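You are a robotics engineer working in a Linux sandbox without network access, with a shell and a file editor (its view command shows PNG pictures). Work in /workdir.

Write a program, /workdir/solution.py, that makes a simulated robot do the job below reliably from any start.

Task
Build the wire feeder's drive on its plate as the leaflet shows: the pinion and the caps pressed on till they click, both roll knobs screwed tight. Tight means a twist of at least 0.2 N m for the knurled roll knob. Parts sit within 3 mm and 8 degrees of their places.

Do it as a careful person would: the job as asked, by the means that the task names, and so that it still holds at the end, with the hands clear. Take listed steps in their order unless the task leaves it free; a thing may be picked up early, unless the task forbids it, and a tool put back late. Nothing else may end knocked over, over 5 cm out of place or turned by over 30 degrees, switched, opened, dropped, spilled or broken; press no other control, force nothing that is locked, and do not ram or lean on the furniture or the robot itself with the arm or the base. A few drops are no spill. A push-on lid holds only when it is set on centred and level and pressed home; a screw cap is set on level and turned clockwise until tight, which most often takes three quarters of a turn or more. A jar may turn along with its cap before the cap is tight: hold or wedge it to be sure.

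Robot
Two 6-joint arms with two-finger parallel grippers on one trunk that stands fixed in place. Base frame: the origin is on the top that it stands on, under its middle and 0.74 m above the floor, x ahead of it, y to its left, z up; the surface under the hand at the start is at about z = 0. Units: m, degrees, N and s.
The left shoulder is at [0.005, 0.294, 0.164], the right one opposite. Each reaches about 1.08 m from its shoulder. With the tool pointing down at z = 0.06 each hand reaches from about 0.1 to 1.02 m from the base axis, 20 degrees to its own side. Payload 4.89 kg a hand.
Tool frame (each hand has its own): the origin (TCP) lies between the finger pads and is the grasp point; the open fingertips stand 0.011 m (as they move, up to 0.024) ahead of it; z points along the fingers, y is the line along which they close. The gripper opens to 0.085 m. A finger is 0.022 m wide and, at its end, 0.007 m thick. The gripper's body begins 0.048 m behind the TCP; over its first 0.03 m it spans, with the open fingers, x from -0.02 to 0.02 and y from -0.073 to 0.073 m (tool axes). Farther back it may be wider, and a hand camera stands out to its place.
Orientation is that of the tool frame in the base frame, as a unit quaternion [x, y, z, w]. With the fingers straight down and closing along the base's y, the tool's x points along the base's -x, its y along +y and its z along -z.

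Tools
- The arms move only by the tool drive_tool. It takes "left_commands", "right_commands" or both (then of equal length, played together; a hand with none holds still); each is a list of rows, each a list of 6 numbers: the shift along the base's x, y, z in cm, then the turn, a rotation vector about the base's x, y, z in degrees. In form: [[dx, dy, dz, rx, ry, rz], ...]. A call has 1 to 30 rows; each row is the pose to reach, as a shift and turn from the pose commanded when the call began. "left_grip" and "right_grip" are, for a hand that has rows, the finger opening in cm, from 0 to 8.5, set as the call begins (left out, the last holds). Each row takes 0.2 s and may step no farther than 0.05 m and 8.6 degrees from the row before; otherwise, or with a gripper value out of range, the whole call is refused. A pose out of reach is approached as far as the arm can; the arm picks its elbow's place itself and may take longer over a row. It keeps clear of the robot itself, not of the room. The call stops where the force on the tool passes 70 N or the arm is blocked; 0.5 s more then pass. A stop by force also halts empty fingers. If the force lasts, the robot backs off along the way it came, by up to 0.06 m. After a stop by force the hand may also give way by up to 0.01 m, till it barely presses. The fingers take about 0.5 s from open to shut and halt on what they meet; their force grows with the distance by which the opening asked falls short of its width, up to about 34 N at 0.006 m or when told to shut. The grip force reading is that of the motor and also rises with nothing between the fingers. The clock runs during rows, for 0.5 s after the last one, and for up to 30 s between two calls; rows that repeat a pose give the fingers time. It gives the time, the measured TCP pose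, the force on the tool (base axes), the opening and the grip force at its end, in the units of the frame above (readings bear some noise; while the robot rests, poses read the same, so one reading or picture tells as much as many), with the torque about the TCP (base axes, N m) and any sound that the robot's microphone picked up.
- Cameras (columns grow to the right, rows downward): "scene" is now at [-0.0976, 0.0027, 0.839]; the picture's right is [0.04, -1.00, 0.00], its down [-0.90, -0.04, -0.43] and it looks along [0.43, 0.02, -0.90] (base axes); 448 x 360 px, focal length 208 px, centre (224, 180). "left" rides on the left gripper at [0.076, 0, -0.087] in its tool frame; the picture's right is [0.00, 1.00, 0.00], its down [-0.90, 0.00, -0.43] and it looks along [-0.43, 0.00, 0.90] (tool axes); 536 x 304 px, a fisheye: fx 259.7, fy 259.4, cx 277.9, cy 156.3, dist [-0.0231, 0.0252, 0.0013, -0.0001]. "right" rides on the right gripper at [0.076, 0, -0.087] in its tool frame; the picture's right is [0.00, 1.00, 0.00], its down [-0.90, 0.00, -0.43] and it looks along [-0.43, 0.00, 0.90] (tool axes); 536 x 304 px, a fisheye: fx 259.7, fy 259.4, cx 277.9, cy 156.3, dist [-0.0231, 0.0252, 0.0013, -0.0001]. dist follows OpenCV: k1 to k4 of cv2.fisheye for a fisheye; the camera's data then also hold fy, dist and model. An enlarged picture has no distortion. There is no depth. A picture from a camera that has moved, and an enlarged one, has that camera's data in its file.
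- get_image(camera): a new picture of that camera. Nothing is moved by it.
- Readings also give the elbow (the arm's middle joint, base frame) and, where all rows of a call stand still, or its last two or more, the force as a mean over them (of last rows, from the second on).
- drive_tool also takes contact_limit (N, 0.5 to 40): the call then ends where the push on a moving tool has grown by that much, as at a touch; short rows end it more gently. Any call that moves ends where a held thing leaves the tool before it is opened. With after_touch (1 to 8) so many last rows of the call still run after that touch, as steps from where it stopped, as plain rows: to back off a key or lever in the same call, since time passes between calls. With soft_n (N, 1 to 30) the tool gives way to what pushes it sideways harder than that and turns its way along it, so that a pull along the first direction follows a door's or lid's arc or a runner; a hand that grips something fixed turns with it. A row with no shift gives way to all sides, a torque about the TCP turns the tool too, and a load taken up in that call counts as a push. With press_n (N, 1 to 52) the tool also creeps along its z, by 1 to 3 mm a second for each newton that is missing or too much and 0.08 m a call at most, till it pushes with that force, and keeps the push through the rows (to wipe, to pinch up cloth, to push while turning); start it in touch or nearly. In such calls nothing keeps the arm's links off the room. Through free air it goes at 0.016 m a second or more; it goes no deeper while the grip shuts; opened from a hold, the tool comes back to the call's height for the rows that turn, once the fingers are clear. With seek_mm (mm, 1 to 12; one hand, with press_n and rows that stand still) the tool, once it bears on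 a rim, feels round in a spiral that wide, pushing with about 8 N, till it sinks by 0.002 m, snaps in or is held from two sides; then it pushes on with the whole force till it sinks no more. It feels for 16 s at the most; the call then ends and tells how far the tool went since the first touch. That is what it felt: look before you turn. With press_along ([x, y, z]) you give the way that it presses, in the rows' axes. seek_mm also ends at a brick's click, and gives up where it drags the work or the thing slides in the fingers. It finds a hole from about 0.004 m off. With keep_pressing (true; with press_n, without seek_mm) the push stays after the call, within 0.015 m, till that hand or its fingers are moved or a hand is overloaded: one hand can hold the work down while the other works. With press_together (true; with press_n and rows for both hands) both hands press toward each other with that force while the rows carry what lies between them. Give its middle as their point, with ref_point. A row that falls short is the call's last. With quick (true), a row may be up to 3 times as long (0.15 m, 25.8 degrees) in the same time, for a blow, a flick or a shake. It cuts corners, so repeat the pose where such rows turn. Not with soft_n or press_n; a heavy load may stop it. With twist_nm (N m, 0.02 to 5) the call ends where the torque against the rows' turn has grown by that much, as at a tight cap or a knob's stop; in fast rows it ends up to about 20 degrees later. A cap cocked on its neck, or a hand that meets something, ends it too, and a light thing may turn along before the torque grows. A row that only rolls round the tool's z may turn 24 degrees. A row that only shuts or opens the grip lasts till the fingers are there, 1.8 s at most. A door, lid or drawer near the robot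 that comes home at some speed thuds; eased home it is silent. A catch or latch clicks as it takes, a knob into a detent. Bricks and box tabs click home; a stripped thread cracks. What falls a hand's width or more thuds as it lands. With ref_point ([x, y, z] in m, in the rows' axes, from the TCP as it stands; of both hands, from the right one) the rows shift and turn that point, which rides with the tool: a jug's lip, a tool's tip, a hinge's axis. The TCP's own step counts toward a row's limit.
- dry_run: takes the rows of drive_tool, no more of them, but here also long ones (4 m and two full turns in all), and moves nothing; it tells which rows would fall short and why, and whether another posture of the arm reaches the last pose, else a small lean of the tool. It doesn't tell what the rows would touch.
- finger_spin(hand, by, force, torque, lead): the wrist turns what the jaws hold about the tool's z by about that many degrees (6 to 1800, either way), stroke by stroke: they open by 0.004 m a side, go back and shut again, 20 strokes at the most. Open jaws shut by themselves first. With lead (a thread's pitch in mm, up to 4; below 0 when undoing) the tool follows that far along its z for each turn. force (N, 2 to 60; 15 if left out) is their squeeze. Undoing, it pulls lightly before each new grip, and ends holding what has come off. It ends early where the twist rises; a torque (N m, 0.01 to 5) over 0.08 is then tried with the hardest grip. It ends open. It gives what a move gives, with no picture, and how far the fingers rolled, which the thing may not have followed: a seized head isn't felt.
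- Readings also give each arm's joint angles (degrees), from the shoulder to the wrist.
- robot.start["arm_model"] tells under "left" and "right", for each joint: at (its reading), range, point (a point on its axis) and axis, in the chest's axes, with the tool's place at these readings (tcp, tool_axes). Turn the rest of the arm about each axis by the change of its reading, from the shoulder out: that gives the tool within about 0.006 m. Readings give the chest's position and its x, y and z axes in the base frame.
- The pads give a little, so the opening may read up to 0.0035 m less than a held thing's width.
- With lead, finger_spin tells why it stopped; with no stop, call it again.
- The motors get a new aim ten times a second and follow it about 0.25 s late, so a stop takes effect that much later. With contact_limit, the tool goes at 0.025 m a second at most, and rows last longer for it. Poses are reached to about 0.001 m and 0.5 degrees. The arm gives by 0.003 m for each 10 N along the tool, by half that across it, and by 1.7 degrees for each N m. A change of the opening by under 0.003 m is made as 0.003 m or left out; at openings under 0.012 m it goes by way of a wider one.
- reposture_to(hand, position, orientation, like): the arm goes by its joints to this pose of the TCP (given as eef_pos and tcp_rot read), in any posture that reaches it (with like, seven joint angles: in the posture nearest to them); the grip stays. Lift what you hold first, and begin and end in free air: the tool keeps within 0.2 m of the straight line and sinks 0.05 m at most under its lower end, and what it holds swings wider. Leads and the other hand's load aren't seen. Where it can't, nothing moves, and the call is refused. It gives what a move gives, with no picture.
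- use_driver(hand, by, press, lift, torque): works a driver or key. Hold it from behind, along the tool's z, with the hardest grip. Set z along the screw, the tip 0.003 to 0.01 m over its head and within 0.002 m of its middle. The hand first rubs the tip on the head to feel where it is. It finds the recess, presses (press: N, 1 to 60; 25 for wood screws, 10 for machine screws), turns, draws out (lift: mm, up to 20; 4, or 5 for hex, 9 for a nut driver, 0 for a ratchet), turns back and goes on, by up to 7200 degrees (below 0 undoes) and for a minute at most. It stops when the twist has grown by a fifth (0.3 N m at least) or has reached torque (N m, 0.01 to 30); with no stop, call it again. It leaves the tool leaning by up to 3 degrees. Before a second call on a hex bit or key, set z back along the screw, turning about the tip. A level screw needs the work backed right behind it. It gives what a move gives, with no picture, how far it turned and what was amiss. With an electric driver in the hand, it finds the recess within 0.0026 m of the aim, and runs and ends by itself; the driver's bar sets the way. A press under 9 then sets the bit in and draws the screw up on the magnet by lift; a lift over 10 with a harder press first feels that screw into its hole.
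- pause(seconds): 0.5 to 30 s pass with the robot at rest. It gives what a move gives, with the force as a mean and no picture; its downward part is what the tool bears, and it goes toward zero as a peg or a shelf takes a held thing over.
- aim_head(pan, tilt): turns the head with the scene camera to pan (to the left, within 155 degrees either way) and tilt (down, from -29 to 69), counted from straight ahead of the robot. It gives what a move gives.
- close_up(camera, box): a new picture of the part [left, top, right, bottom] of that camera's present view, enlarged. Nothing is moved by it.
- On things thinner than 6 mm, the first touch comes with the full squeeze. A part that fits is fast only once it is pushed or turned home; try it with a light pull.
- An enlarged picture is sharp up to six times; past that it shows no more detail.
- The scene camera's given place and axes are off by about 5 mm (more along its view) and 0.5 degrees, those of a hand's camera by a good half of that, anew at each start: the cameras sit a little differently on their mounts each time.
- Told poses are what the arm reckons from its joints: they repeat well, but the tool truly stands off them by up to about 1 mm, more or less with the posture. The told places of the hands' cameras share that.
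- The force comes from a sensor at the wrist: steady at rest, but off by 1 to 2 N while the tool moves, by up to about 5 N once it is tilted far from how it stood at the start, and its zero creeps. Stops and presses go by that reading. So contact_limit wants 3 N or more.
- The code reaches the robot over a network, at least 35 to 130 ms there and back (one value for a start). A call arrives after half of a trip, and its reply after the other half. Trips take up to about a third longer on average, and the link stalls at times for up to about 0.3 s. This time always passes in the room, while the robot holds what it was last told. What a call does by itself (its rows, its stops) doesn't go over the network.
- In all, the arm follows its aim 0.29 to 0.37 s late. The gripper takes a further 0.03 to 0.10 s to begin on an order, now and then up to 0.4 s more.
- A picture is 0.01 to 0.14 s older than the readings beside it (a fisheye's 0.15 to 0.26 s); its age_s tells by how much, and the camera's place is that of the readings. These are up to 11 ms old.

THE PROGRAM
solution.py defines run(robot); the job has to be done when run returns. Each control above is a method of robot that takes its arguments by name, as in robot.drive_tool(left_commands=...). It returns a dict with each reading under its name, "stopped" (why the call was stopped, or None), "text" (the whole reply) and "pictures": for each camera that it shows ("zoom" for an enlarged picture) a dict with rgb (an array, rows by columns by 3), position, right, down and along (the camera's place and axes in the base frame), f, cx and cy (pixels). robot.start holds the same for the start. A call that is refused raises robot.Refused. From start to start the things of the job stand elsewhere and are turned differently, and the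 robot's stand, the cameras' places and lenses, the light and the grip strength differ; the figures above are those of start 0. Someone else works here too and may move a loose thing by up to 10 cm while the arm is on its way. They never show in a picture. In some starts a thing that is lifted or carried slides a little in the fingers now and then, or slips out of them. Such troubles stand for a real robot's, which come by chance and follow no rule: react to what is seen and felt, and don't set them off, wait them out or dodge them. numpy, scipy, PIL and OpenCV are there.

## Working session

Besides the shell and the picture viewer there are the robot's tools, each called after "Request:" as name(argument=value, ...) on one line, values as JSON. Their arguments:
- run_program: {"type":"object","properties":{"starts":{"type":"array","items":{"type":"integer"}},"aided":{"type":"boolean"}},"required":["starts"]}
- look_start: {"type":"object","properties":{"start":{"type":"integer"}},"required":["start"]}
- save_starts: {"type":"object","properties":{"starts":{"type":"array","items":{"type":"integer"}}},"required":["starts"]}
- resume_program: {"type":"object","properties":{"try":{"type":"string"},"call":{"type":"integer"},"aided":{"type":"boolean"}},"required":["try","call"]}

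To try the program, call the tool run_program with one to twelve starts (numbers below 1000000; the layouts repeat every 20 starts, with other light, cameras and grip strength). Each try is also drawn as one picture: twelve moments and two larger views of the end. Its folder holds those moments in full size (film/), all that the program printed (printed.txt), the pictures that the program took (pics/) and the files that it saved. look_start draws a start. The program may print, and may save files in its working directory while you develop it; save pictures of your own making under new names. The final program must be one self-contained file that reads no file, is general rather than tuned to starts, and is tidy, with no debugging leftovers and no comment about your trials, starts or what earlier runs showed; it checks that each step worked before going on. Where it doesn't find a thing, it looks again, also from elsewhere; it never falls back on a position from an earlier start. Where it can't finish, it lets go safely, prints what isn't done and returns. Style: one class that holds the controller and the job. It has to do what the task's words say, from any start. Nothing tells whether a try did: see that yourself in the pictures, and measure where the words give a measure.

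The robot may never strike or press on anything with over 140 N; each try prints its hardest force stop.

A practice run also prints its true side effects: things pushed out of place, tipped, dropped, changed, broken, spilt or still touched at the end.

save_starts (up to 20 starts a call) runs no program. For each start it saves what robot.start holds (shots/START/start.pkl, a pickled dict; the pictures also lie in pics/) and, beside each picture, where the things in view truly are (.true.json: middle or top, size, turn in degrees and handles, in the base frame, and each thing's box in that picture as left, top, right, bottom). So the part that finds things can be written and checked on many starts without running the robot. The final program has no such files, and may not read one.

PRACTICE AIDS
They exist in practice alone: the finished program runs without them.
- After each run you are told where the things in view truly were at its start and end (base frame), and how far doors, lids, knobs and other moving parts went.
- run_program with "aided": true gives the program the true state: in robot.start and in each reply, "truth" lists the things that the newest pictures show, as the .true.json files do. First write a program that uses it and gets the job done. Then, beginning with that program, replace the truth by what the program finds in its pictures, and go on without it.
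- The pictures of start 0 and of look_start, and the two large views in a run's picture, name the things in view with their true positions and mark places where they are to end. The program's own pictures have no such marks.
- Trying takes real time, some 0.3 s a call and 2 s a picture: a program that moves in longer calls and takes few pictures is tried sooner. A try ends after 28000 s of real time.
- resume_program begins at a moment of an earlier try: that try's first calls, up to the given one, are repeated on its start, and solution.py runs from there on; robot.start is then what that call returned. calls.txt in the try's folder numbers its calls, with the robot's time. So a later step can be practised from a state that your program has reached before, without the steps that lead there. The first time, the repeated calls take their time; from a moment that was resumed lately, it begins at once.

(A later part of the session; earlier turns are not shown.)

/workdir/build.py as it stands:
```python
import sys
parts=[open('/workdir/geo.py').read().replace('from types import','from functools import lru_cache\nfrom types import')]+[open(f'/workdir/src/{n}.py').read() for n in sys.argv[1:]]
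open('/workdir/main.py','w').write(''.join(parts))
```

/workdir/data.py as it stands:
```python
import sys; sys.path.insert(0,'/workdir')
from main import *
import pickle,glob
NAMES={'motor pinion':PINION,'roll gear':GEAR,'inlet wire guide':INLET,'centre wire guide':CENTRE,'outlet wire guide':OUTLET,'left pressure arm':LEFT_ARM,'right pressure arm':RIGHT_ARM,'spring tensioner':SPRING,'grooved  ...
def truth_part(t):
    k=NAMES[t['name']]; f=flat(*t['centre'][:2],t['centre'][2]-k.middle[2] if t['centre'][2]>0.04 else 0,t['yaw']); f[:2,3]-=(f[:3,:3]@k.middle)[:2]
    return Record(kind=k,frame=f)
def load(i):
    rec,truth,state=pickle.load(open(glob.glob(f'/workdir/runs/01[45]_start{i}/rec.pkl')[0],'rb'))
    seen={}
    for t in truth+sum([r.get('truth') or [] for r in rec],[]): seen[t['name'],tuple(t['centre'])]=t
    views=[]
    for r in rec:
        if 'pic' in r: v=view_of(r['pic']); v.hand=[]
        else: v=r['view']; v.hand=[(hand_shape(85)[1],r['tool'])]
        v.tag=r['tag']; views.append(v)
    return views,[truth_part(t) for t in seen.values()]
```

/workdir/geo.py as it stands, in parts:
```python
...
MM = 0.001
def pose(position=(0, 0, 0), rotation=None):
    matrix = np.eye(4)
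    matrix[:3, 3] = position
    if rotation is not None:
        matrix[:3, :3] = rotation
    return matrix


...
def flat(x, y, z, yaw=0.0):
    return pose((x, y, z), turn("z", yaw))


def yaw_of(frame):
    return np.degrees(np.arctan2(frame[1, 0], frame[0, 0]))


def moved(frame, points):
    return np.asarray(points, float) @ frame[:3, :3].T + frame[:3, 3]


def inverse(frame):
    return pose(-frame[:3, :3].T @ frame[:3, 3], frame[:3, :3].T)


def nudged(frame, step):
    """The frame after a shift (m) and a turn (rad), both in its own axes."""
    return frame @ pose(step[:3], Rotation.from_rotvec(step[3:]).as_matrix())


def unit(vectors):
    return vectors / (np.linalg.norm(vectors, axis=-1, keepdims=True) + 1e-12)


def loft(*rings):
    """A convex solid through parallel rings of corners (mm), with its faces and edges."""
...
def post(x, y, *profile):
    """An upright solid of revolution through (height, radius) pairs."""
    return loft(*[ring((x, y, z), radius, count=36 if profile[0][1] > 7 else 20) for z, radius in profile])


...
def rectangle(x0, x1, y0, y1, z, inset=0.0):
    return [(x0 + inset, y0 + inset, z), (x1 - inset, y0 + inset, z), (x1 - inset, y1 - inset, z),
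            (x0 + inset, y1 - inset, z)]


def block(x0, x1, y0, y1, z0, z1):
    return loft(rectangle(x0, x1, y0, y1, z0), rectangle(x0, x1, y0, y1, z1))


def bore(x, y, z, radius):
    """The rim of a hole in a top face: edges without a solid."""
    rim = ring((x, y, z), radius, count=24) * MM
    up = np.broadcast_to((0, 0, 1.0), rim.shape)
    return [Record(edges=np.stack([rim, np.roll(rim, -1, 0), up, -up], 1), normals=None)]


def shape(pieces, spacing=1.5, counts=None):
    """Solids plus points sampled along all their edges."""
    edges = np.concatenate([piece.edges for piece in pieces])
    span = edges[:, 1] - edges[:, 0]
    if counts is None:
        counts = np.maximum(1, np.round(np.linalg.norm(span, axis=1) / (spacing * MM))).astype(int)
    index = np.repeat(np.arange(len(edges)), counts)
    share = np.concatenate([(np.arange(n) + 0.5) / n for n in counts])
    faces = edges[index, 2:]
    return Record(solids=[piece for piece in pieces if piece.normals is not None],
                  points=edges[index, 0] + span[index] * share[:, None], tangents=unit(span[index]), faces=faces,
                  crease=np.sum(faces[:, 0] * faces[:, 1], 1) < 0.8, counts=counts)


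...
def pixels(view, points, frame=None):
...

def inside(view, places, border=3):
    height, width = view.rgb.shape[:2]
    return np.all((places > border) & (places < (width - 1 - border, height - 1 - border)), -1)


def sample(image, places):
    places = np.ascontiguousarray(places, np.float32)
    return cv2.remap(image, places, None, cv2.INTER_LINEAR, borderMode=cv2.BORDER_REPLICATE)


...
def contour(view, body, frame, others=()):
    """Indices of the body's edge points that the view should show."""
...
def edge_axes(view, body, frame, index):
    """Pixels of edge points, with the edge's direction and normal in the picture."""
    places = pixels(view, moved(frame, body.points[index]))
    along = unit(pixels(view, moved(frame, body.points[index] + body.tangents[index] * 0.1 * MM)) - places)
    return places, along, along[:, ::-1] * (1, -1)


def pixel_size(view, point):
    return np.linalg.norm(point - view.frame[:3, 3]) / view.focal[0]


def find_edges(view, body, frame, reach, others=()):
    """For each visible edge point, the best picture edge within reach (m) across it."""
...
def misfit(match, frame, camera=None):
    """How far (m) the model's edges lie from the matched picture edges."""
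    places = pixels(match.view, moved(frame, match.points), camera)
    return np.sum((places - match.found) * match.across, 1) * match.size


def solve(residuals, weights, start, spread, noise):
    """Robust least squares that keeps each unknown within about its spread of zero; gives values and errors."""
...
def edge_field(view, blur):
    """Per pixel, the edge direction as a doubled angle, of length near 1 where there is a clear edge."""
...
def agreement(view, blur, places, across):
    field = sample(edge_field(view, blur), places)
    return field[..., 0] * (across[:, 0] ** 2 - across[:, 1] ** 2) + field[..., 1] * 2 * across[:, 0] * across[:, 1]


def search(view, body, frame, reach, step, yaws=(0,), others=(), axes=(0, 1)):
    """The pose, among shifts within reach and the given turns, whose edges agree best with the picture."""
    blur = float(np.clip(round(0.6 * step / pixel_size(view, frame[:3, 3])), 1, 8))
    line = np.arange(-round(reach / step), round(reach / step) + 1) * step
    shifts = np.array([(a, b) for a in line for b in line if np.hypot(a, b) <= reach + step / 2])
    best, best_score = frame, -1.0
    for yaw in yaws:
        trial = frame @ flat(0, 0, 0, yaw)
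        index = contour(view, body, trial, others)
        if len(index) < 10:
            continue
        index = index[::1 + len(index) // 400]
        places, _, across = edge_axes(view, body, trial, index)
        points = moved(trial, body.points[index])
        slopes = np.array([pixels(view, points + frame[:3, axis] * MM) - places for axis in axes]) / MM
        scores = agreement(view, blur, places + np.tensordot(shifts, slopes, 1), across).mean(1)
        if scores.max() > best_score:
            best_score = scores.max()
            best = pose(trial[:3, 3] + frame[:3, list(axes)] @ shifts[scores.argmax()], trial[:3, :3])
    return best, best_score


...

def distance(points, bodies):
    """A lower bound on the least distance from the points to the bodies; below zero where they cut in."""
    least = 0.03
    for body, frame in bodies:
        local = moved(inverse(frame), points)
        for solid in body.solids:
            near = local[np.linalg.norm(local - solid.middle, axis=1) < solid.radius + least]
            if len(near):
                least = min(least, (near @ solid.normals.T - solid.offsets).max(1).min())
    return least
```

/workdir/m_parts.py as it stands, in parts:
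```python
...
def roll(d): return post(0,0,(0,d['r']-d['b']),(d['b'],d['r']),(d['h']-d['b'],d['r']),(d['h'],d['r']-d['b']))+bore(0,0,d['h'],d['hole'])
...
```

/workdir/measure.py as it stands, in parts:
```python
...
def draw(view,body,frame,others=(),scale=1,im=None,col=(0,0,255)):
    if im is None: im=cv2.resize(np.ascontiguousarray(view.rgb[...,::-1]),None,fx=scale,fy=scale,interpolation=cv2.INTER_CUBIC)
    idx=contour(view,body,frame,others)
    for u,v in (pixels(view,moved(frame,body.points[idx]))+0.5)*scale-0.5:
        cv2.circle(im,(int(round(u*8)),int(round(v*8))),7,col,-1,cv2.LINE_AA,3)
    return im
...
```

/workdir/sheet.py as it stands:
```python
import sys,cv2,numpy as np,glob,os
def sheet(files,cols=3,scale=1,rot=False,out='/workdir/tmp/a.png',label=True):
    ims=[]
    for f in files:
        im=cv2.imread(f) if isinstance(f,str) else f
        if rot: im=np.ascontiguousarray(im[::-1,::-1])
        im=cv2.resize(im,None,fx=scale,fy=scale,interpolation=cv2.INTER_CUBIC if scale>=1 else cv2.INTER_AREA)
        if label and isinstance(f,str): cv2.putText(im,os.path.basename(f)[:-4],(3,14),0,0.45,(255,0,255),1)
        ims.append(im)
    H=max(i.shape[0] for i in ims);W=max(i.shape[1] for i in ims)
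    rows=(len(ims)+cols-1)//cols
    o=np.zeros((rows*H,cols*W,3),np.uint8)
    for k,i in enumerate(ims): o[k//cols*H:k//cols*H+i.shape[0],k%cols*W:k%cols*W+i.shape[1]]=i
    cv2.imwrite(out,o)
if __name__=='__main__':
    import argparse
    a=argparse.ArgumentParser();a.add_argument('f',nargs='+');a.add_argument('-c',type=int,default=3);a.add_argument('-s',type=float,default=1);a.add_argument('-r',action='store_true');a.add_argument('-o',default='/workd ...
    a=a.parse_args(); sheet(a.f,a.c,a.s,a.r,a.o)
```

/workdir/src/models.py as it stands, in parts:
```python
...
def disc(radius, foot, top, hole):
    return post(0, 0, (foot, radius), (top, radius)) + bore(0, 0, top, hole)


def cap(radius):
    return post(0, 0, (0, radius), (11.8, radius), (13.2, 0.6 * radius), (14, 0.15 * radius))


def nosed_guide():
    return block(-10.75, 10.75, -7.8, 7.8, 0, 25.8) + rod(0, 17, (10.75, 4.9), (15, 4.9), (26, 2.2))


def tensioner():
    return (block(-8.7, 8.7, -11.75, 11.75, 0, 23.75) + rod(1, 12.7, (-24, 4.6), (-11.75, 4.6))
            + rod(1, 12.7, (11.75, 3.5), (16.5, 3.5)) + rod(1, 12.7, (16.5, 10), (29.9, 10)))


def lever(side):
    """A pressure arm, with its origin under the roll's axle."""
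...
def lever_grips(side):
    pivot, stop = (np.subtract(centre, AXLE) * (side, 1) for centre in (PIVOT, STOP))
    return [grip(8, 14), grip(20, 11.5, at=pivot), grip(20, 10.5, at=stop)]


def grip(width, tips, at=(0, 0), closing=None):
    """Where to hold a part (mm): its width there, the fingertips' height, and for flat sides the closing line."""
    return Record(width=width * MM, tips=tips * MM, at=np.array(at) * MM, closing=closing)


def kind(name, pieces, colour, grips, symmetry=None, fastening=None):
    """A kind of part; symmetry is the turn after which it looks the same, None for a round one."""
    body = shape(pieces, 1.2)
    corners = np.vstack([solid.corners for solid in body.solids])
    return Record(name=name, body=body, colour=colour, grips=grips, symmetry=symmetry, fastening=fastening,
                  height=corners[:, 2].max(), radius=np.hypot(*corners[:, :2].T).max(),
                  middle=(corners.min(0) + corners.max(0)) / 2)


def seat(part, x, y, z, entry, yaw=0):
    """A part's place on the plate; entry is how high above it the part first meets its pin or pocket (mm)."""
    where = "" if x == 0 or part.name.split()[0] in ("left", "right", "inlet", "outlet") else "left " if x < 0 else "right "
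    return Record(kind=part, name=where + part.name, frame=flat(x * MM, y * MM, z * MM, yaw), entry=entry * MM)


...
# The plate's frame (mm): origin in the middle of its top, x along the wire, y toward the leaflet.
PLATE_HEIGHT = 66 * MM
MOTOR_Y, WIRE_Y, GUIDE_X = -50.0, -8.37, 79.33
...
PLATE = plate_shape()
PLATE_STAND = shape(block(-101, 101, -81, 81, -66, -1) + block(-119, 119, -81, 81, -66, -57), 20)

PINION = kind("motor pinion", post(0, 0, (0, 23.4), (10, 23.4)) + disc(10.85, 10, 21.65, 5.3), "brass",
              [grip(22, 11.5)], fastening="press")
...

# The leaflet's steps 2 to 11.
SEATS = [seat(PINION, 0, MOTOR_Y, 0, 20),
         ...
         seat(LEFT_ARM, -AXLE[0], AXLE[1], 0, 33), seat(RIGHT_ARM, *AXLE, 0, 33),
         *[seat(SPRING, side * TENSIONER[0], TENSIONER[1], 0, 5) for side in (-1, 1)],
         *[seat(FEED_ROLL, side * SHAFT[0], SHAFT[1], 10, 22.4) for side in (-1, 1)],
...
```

View /workdir/tmp/a.png

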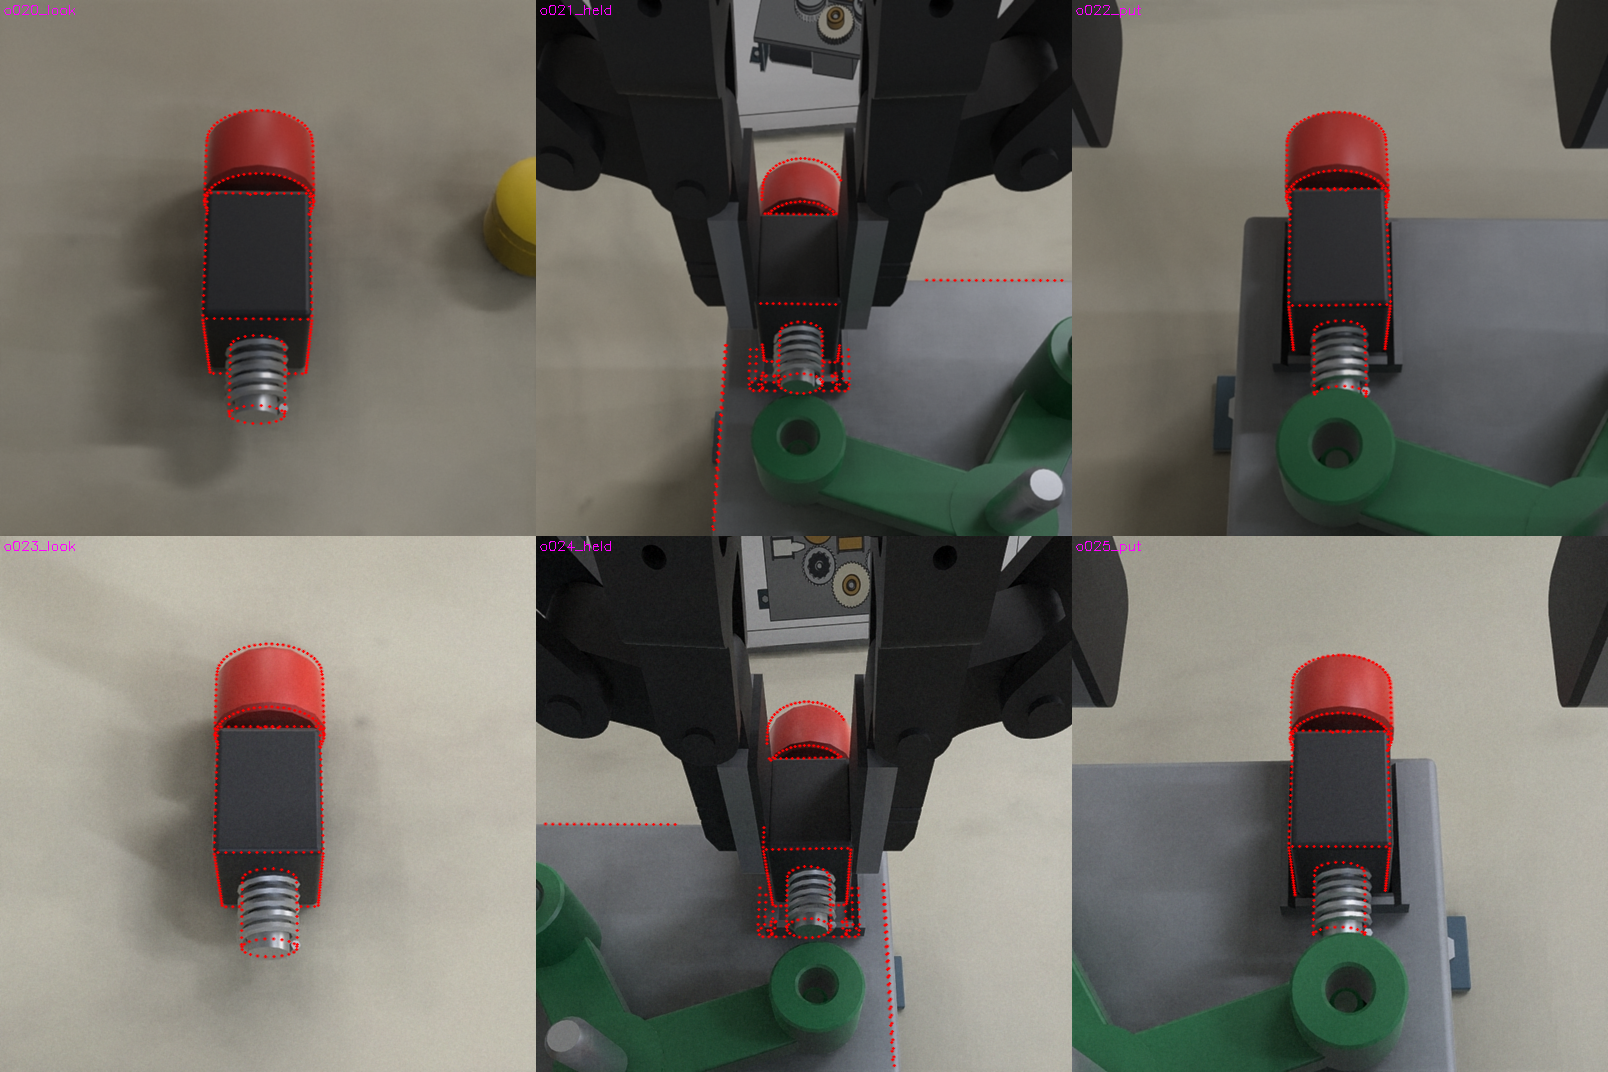

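```bash
cd /workdir; python - <<'E'
import re
s=open('geo.py').read()
s=s.replace('''def shape(pieces, spacing=1.5, counts=None):''','''def toothed(foot, top, radius, depth, teeth):
    """A wheel as the wavy outlines of its faces round a core that hides what lies behind it."""
    angles = np.arange(teeth * 6) * np.pi / (3 * teeth)
    reach = (radius + depth / 2 * np.cos(teeth * angles)) * MM
    pieces = post(0, 0, (foot, radius - depth / 2), (top, radius - depth / 2))
    pieces[0].edges = pieces[0].edges[:0]
    for z, sign in ((top, 1.0), (foot, -1.0)):
        rim = np.stack([reach * np.cos(angles), reach * np.sin(angles), 0 * angles + z * MM], 1)
        faces = np.broadcast_to((0, 0, sign), rim.shape), unit(rim * (1, 1, 0))
        pieces.append(Record(edges=np.stack([rim, np.roll(rim, -1, 0), *faces], 1), normals=None))
    return pieces


def shape(pieces, spacing):''')
s=s.replace('''    if counts is None:
        counts = np.maximum''','''    counts = np.maximum''').replace(', counts=counts)',')')
a=s.index('def search('); b=s.index('def distance(')
s=s[:a]+'''def search(view, body, trials, reach, step, others=(), axes=np.eye(3)[:2]):
    """The pose, among the trial poses shifted along the axes within reach, whose edges agree best with the picture."""
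    blur = float(np.clip(round(0.6 * step / pixel_size(view, trials[0][:3, 3])), 1, 8))
    line = np.arange(-round(reach / step), round(reach / step) + 1) * step
    shifts = np.stack(np.meshgrid(*[line] * len(axes)), -1).reshape(-1, len(axes))
    shifts = shifts[np.linalg.norm(shifts, axis=1) <= reach + step / 2]
    best, best_score = trials[0], 0.0
    for trial in trials:
        index = contour(view, body, trial, others)
        if len(index) < 16:
            continue
        index = index[np.linspace(0, len(index) - 1, min(len(index), 300)).astype(int)]
        places, _, across = edge_axes(view, body, trial, index)
        points = moved(trial, body.points[index])
        slopes = np.array([pixels(view, points + axis * MM) - places for axis in axes]) / MM
        scores = agreement(view, blur, places + np.tensordot(shifts, slopes, 1), across).mean(1)
        if scores.max() > best_score:
            best, best_score = pose(shifts[scores.argmax()] @ axes) @ trial, scores.max()
    return best, best_score


def fit(view, body, frame, spread, reaches, others=(), basis=None):
    """Refines a pose on the picture's edges; spread (mm, degrees, in the basis) tells how far off it may be."""
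    basis = pose(frame[:3, 3]) if basis is None else basis
    relative = inverse(basis) @ frame
    spread, values = np.r_[np.array(spread[:3]) * MM, np.radians(spread[3:])] + 1e-7, np.zeros(6)
    for reach in reaches:
        match = find_edges(view, body, nudged(basis, values) @ relative, reach * MM, others)
        if match is None:
            return frame, 0.0
        values, _ = solve(lambda step: misfit(match, nudged(basis, step) @ relative), match.weight, values, spread,
                          max(0.2 * reach * MM, 0.15 * MM, 0.5 * match.size))
    frame = nudged(basis, values) @ relative
    close = np.abs(misfit(match, frame)) < max(0.45 * MM, 0.8 * match.size)
    return frame, float(np.mean(close * match.weight))


'''+s[b:]
s=s.replace('''def inside(view''','''def landing(view, places, height):
    """Where the rays through these pixels of an enlarged picture reach that height."""
    plane = (places - view.centre) / view.focal
    rays = np.concatenate([plane, np.ones_like(plane[..., :1])], -1) @ view.frame[:3, :3].T
    return view.frame[:3, 3] + rays * (height - view.frame[2, 3]) / np.minimum(rays[..., 2:], -1e-3)


def coarser(view, point, size):
    """The view, shrunk till a pixel covers that size (m) at the point."""
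    factor = min(1.0, pixel_size(view, point) / size)
    rgb = cv2.resize(view.rgb, None, fx=factor, fy=factor, interpolation=cv2.INTER_AREA)
    return Record(frame=view.frame, focal=view.focal * factor, centre=(view.centre + 0.5) * factor - 0.5, lens=None,
                  rgb=rgb, cache={})


def silhouette(view, bodies):
    mask = np.zeros(view.rgb.shape[:2], np.uint8)
    for body, frame in bodies:
        for solid in body.solids:
            corners = moved(frame, solid.corners)
            if moved(inverse(view.frame), corners)[:, 2].min() > 0.005:
                cv2.fillConvexPoly(mask, cv2.convexHull(np.round(pixels(view, corners) * 4).astype(np.int32)), 1, shift=2)
    return mask


def inside(view''')
s=s.replace('''def nudged(frame''','''def spun(frame, yaws, about=(0, 0, 0)):
    """The frame, turned by each yaw round the vertical through one of its points."""
    pivot = moved(frame, about)
    return [flat(*pivot, yaw) @ pose(-pivot) @ frame for yaw in yaws]


def nudged(frame''')
open('geo.py','w').write(s)

s=open('src/models.py').read()
a=s.index('def kind('); b=s.index('def seat(')
s=s[:a]+'''def kind(name, pieces, palette, spot, grips, symmetry=None, fastening=None, detail=None, teeth=1):
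    """A kind of part.

    palette gives the least share of its colours in a picture, and spot (mm) the middle and radius of the first one.
    symmetry is the turn after which it is the same, None for a round one; detail is its shape with the teeth.
    """
    body = shape(pieces, 1.2)
    corners = np.vstack([solid.corners for solid in body.solids])
    middle = (corners.min(0) + corners.max(0)) / 2
    return Record(name=name, body=body, detail=shape(detail, 1.2) if detail else body, teeth=teeth, palette=palette,
                  spot=np.array(spot[:3]) * MM, spot_radius=spot[3] * MM, grips=grips, symmetry=symmetry,
                  fastening=fastening, corners=corners, middle=middle,
                  radius=np.linalg.norm(corners - middle, axis=1).max())


'''+s[b:]
a=s.index('PINION = kind'); b=s.index("# The leaflet's steps")
s=s[:a]+'''LEAFLET = shape(loft(*[[(x, 0.5045 * along + 0.86 * back, 0.8634 * along - 0.5 * back)
                        for x, along in ((-179, 2), (179, 2), (179, 305), (-179, 305))] for back in (0, 3)]), 4)

# Logarithms of red and blue over green, less those of the table top.
HUES = {"table": (0, 0), "pale": (-0.04, 0.11), "black": (-0.04, 0.11), "brass": (0.2, -0.6), "yellow": (0.11, -1.1),
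        "copper": (0.45, -0.32), "red": (0.8, 0.05), "green": (-0.5, -0.18), "blue": (-0.5, 0.75)}
LABEL = {colour: index for index, colour in enumerate(HUES)}

GUIDE_GRIPS = [grip(16, 12, closing=90), grip(37, 10, at=(7.6, 0), closing=0)]
PINION = kind("motor pinion", post(0, 0, (0, 23.2), (10, 23.2)) + disc(10.85, 10, 21.65, 5.3),
              {"brass": 0.08, "pale": 0.25}, (0, 0, 18, 10), [grip(22, 11.5)], fastening="press",
              detail=toothed(0, 10, 23.2, 1.8, 36) + disc(10.85, 10, 21.65, 5.3), teeth=36)
GEAR = kind("roll gear", disc(19.7, 0, 10, 5.27), {"black": 0.6}, (0, 0, 7, 19), [grip(39, 2)],
            detail=toothed(0, 10, 19.7, 1.8, 30) + bore(0, 0, 10, 5.27), teeth=30)
INLET = kind("inlet guide", nosed_guide(), {"pale": 0.6}, (2, 0, 14, 11), GUIDE_GRIPS, 360)
CENTRE = kind("centre guide", block(-13.6, 13.6, -5.8, 5.8, 0, 26.7), {"brass": 0.4}, (0, 0, 13, 10),
              [grip(12, 13, closing=90), grip(28, 13, closing=0)], 180)
OUTLET = kind("outlet guide", nosed_guide(), {"copper": 0.5}, (2, 0, 14, 11), GUIDE_GRIPS, 360)
LEFT_ARM = kind("left pressure arm", lever(-1), {"green": 0.5}, (-7, 14, 8, 24), lever_grips(-1), 360)
RIGHT_ARM = kind("right pressure arm", lever(1), {"green": 0.5}, (7, 14, 8, 24), lever_grips(1), 360)
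SPRING = kind("spring tensioner", tensioner(), {"red": 0.12, "black": 0.2}, (0, 23, 13, 8),
              [grip(18, 9, closing=0), grip(56, 6, at=(0, 3), closing=90)], 360)
FEED_ROLL = kind("feed roll", disc(19.25, 0.4, 13.55, 5.27), {"pale": 0.6}, (0, 0, 10, 19), [grip(39, 3)])
PRESSURE_ROLL = kind("pressure roll", disc(19, 0.3, 13.55, 4.27), {"brass": 0.25}, (0, 0, 8, 19), [grip(38, 3)])
KNOB = kind("roll knob", post(0, 0, (0, 8.6), (4.5, 8.6)) + disc(13.1, 4.5, 17.8, 4.27), {"black": 0.6},
            (0, 0, 12, 13), [grip(27, 6.5)], fastening="screw", teeth=12,
            detail=post(0, 0, (0, 8.6), (4.5, 8.6)) + toothed(4.5, 17.8, 13.05, 1.2, 12) + bore(0, 0, 17.8, 4.27))
AXLE_CAP = kind("axle cap", cap(9.87), {"yellow": 0.5}, (0, 0, 8, 10), [grip(20, 2.5)], fastening="press")
PIVOT_CAP = kind("pivot cap", cap(8.4), {"blue": 0.5}, (0, 0, 8, 8), [grip(17, 2.5)], fastening="press")
KINDS = [PINION, GEAR, INLET, CENTRE, OUTLET, LEFT_ARM, RIGHT_ARM, SPRING, FEED_ROLL, PRESSURE_ROLL, KNOB, AXLE_CAP,
         PIVOT_CAP]

'''+s[b:]
s=s.replace("TENSIONER[1], 0, 5)","TENSIONER[1], 0, 12)")
open('src/models.py','w').write(s)
E
cat > src/vision.py <<'E'


def colour_labels(view, free):
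    """For each pixel, the colour of HUES that it is nearest to, taking the bulk of the free pixels as table."""
    light = cv2.GaussianBlur(np.log(view.rgb.astype(np.float32) + 8), (0, 0), 0.8)
    light -= np.median(light[free], 0)
    hue = light[..., (0, 2)] - light[..., 1:2]
    labels = np.linalg.norm(hue[..., None, :] - list(HUES.values()), axis=-1).argmin(-1)
    labels[(labels <= LABEL["pale"]) & (light.mean(2) < np.where(labels == LABEL["pale"], -0.45, -0.9))] = LABEL["black"]
    return labels


def colour_support(view, labels, free, part_kind, frame):
    """From 0 to 1, how well the colours in and round the part's outline suit its kind."""
    mask = silhouette(view, [(part_kind.body, frame)])
    inner = labels[(cv2.erode(mask, None) > 0) & free]
    outer = labels[(cv2.dilate(mask, None, iterations=5) > cv2.dilate(mask, None, iterations=2)) & free]
    if len(inner) < 0.3 * mask.sum() + 10 or len(outer) < 10:
        return 0.0
    share = np.bincount(inner, minlength=len(HUES)) / len(inner)
    own = [LABEL[colour] for colour in part_kind.palette]
    foreign = sum(share[label] for label in range(LABEL["brass"], len(HUES)) if label not in own)
    spill = np.mean(outer == own[0]) * (1 if own[0] >= LABEL["brass"] else 0.4)
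    enough = min(1, *(share[own] / list(part_kind.palette.values())))
    return enough * (1 - spill) * np.clip(1.4 - 2 * foreign, 0, 1)


def colour_peaks(mask, radius):
    """The pixels round which a patch of about that radius (pixels) has much of the mask."""
    density = cv2.GaussianBlur(mask.astype(np.float32), (0, 0), 0.6 * radius)
    peaks = (density == cv2.dilate(density, None, iterations=int(radius))) & (density > 0.14)
    rows, columns = np.nonzero(peaks)
    return np.stack([columns, rows], 1)[np.argsort(-density[rows, columns])[:8]]


def clash(part, other):
    gap = np.linalg.norm(moved(part.frame, part.kind.middle) - moved(other.frame, other.kind.middle))
    if gap > part.kind.radius + other.kind.radius:
        return False
    return (gap < (0.024 if part.kind is other.kind else 0.012)
            or distance(moved(part.frame, part.kind.body.points), [(other.kind.body, other.frame)]) < -2.5 * MM)


def distinct(parts):
    """The parts, without those that stand where an earlier one does."""
    kept = []
    for part in parts:
        if not any(clash(part, other) for other in kept):
            kept.append(part)
    return kept


def spot_parts(view, screens):
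    """The parts that an enlarged picture shows on the table, best first; screens are known bodies in the way."""
    view = coarser(view, landing(view, view.centre, 0), 0.8 * MM)
    size = pixel_size(view, landing(view, view.centre, 0))
    ground = landing(view, np.moveaxis(np.indices(view.rgb.shape[:2])[::-1], 0, -1), 0)
    free = np.all((ground[..., :2] > BENCH[0]) & (ground[..., :2] < BENCH[1]), -1)
    free &= cv2.dilate(silhouette(view, screens), None) == 0
    if free.sum() < 500:
        return []
    labels = colour_labels(view, free)
    sharp = np.linalg.norm(edge_field(view, 1.0), axis=2) > 0.6
    busy = free & (cv2.dilate(sharp.astype(np.uint8), None, iterations=int(0.007 / size)) > 0)
    parts = []
    for part_kind in KINDS:
        yaws = np.arange(0, part_kind.symmetry or 1, min(15, 0.36 / part_kind.radius))
        for place in colour_peaks(busy & (labels == LABEL[next(iter(part_kind.palette))]), part_kind.spot_radius / size):
            start = pose(landing(view, place, part_kind.spot[2]) - part_kind.spot)
            frame, score = search(view, part_kind.body, spun(start, yaws, part_kind.spot),
                                  0.004 + 0.6 * part_kind.spot_radius, 0.002, screens)
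            if score > 0.2:
                trials = spun(frame, np.linspace(-6, 6, 7) if part_kind.symmetry else [0], part_kind.middle)
                frame, score = search(view, part_kind.body, trials, 0.002, 0.0007, screens)
                parts.append(Record(kind=part_kind, frame=frame, edge=score,
                                    score=score * colour_support(view, labels, free, part_kind, frame)))
    return distinct(sorted((part for part in parts if part.score > 0.15), key=lambda part: -part.score))


def find_plate(view, guess, reach, yaws):
    frame, _ = search(view, PLATE, spun(guess, yaws), reach, 2 * pixel_size(view, guess[:3, 3]))
    frame, _ = search(view, PLATE, spun(frame, np.arange(-3, 3.1)), 0.008, 0.001)
    return fit(view, PLATE, frame, (5, 5, 0, 0, 0, 2), (3, 2, 2))


def find_leaflet(view, plate):
    """The leaflet stands behind the plate and faces the same way, more or less."""
    trials = [trial for x in np.arange(-0.24, 0.25, 0.08)
              for trial in spun(plate @ flat(x, 0.19, -PLATE_HEIGHT), np.arange(-24, 25, 2))]
    frame, _ = search(view, LEAFLET, trials, 0.08, 0.004, [(PLATE_STAND, plate)])
    return search(view, LEAFLET, spun(frame, np.arange(-2, 2.1, 0.5)), 0.012, 0.001, [(PLATE_STAND, plate)])
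E
sed -i 's/^PLATE_HEIGHT = 66 \* MM/PLATE_HEIGHT = 66 * MM/; s/^# The plate.s frame (mm).*/BENCH = np.array([(0.04, -0.62), (0.68, 0.62)])\n\n&/' src/models.py
python build.py models vision
cat > tmp/det.py <<'E'
import sys,time; sys.path.insert(0,'/workdir')
from data import *
import measure
from sheet import sheet
ims=[];out={}
for i in range(12):
    views,parts=load(i); v=views[0]; t=time.time()
    pl,q=find_plate(v,flat(0.33,0,0.066,-90),0.16,np.arange(-36,37,3)); t1=time.time()
    lf,s=find_leaflet(v,pl)
    print(i,pl[:3,3].round(3),round(yaw_of(pl),1),round(q,2),(inverse(pl)@lf)[:2,3].round(3),round(yaw_of(lf)-yaw_of(pl),1),round(s,2),round(t1-t,1),round(time.time()-t1,1))
    out[i]=pl,lf
    ims.append(measure.draw(v,LEAFLET,lf,(),1,measure.draw(v,PLATE,pl)))
sheet(ims,4); pickle.dump(out,open('tmp/fix.pkl','wb'))
E
rm -f tmp/a.png; python tmp/det.py
```

```text
0 [0.324 0.01  0.066] -89.8 0.59 [-0.097  0.199] 11.0 0.63 1.3 1.1
1 [0.316 0.005 0.066] -89.5 0.62 [-0.168  0.186] 8.0 0.4 1.3 1.2
2 [ 0.315 -0.095  0.066] -90.0 0.58 [-0.024  0.188] 0.5 0.59 1.2 1.0
3 [0.318 0.005 0.066] -89.8 0.62 [0.012 0.17 ] 2.5 0.63 1.3 1.1
4 [0.306 0.002 0.066] -90.9 0.54 [-0.18   0.175] -1.5 0.55 1.3 1.2
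5 [ 0.32  -0.003  0.066] -90.1 0.51 [-0.014  0.187] 8.0 0.62 1.5 1.1
6 [0.312 0.003 0.066] -89.5 0.59 [0.11  0.224] 6.5 0.51 1.4 1.0
7 [ 0.315 -0.008  0.066] -90.5 0.61 [0.012 0.198] 8.5 0.52 1.4 1.0
8 [0.315 0.002 0.066] -89.8 0.63 [-0.26   0.188] 2.0 0.68 1.7 1.3
9 [0.322 0.002 0.066] -90.0 0.58 [0.021 0.222] -2.0 0.62 1.4 0.8
10 [0.314 0.003 0.066] -90.1 0.55 [-0.072  0.224] -4.0 0.65 1.2 0.8
11 [ 0.323 -0.003  0.066] -89.8 0.58 [0.051 0.21 ] 0.5 0.59 1.2 0.9
```

View /workdir/tmp/a.png

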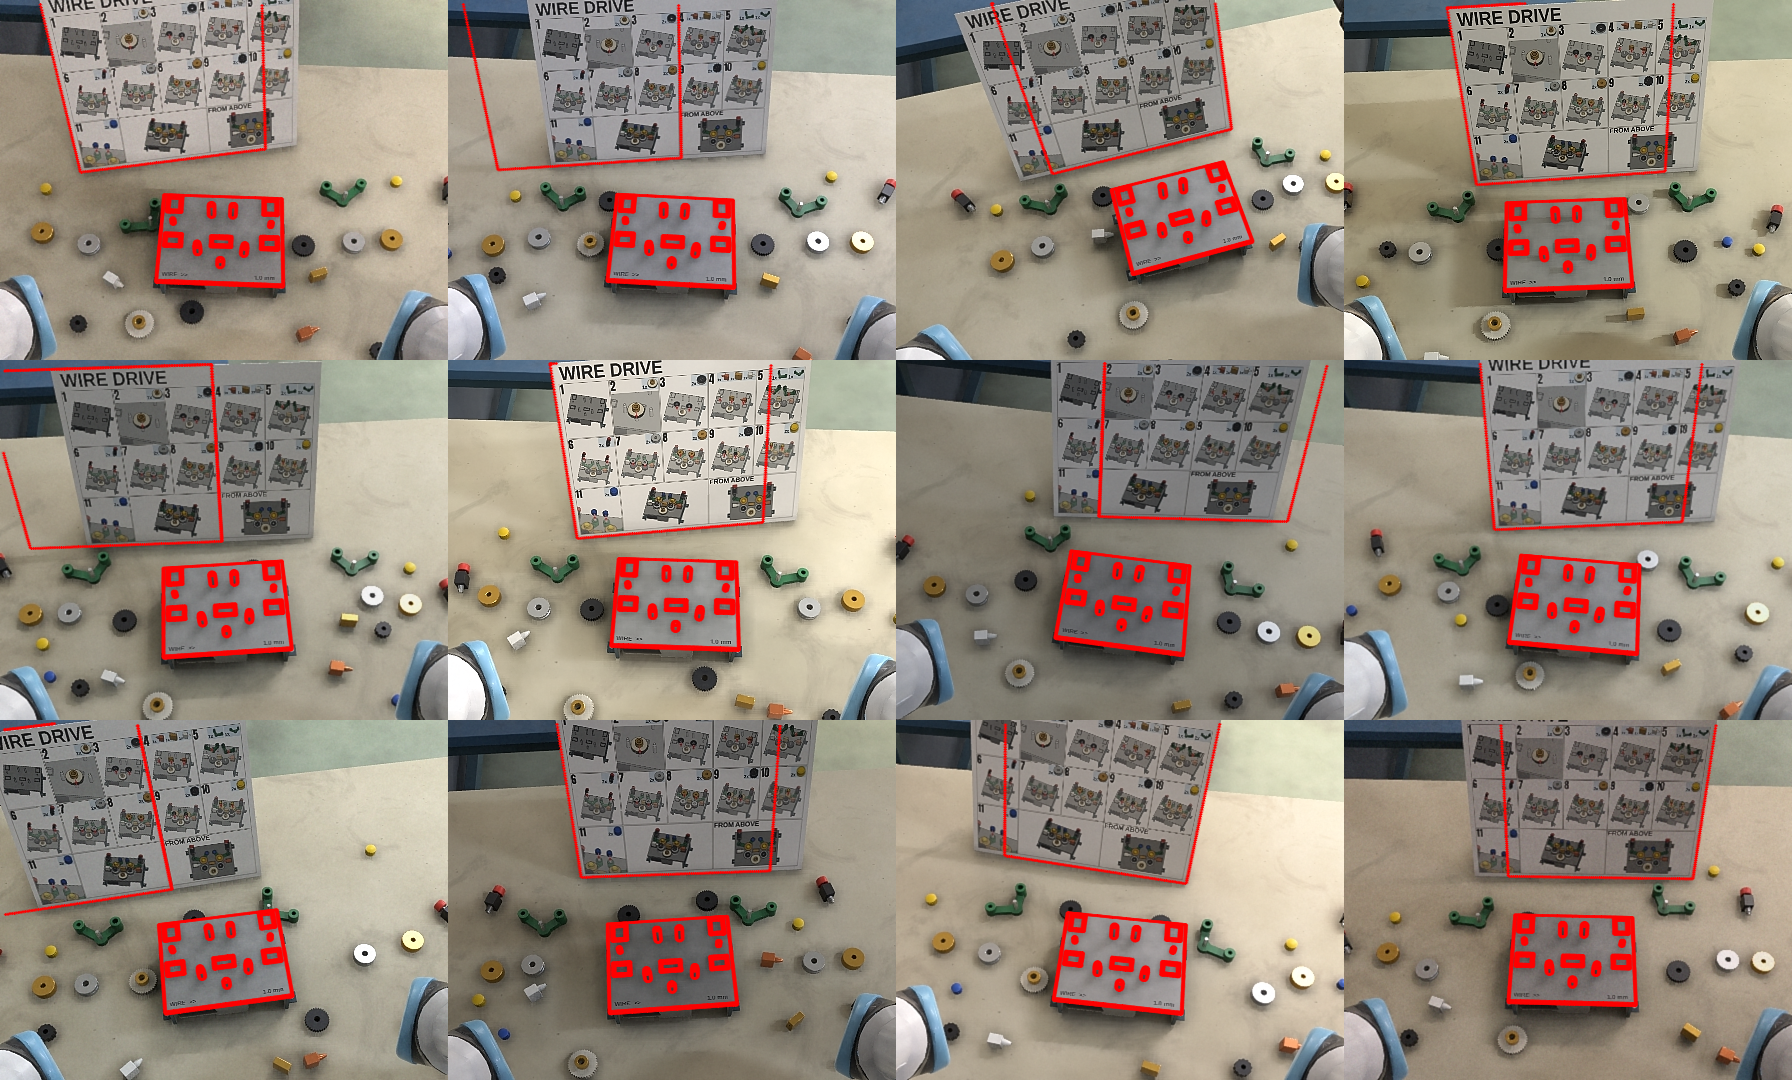

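```bash
cd /workdir; sed -i 's/((-179, 2), (179, 2), (179, 305), (-179, 305))/((-210, 2), (210, 2), (210, 300), (-210, 300))/' src/models.py; python build.py models vision; python tmp/det.py; cat > tmp/rect.py <<'E'
import sys,time; sys.path.insert(0,'/workdir')
from data import *
from sheet import sheet
fix=pickle.load(open('tmp/fix.pkl','rb')); ims=[]
for i in (3,4,5,2):
    views,parts=load(i); v=views[0]; pl,lf=fix[i]
    a,x=np.mgrid[330:-20:-0.5,-230:230:0.5]
    P=np.stack([x,0.5045*a,0.8634*a],-1)*MM
    im=np.ascontiguousarray(sample(np.ascontiguousarray(v.rgb),pixels(v,moved(lf,P)))[...,::-1])
    cv2.rectangle(im,(40,60),(880,656),(0,0,255)); ims.append(im)
sheet(ims,2)
E
rm tmp/a.png; python tmp/rect.py
```

```text
0 [0.324 0.01  0.066] -89.8 0.59 [-0.066  0.205] 11.0 0.88 1.6 1.2
1 [0.316 0.005 0.066] -89.5 0.62 [-0.033  0.204] 7.5 0.72 1.5 1.0
2 [ 0.315 -0.095  0.066] -90.0 0.58 [-0.055  0.189] 0.0 0.86 1.3 1.1
3 [0.318 0.005 0.066] -89.8 0.62 [0.042 0.173] 1.5 0.79 1.7 1.3
4 [0.306 0.002 0.066] -90.9 0.54 [-0.041  0.169] -2.0 0.55 1.5 1.4
5 [ 0.32  -0.003  0.066] -90.1 0.51 [0.015 0.192] 8.0 0.79 1.7 1.1
6 [0.312 0.003 0.066] -89.5 0.59 [0.054 0.218] 7.0 0.81 1.5 1.2
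7 [ 0.315 -0.008  0.066] -90.5 0.61 [0.043 0.203] 8.5 0.76 1.5 1.1
8 [0.315 0.002 0.066] -89.8 0.63 [-0.119  0.195] 1.5 0.8 1.5 1.0
9 [0.322 0.002 0.066] -90.0 0.58 [0.052 0.221] -1.5 0.88 1.3 0.8
10 [0.314 0.003 0.066] -90.1 0.55 [-0.103  0.227] -4.5 0.89 1.2 0.9
11 [ 0.323 -0.003  0.066] -89.8 0.58 [0.019 0.209] 0.5 0.82 1.1 0.9
```

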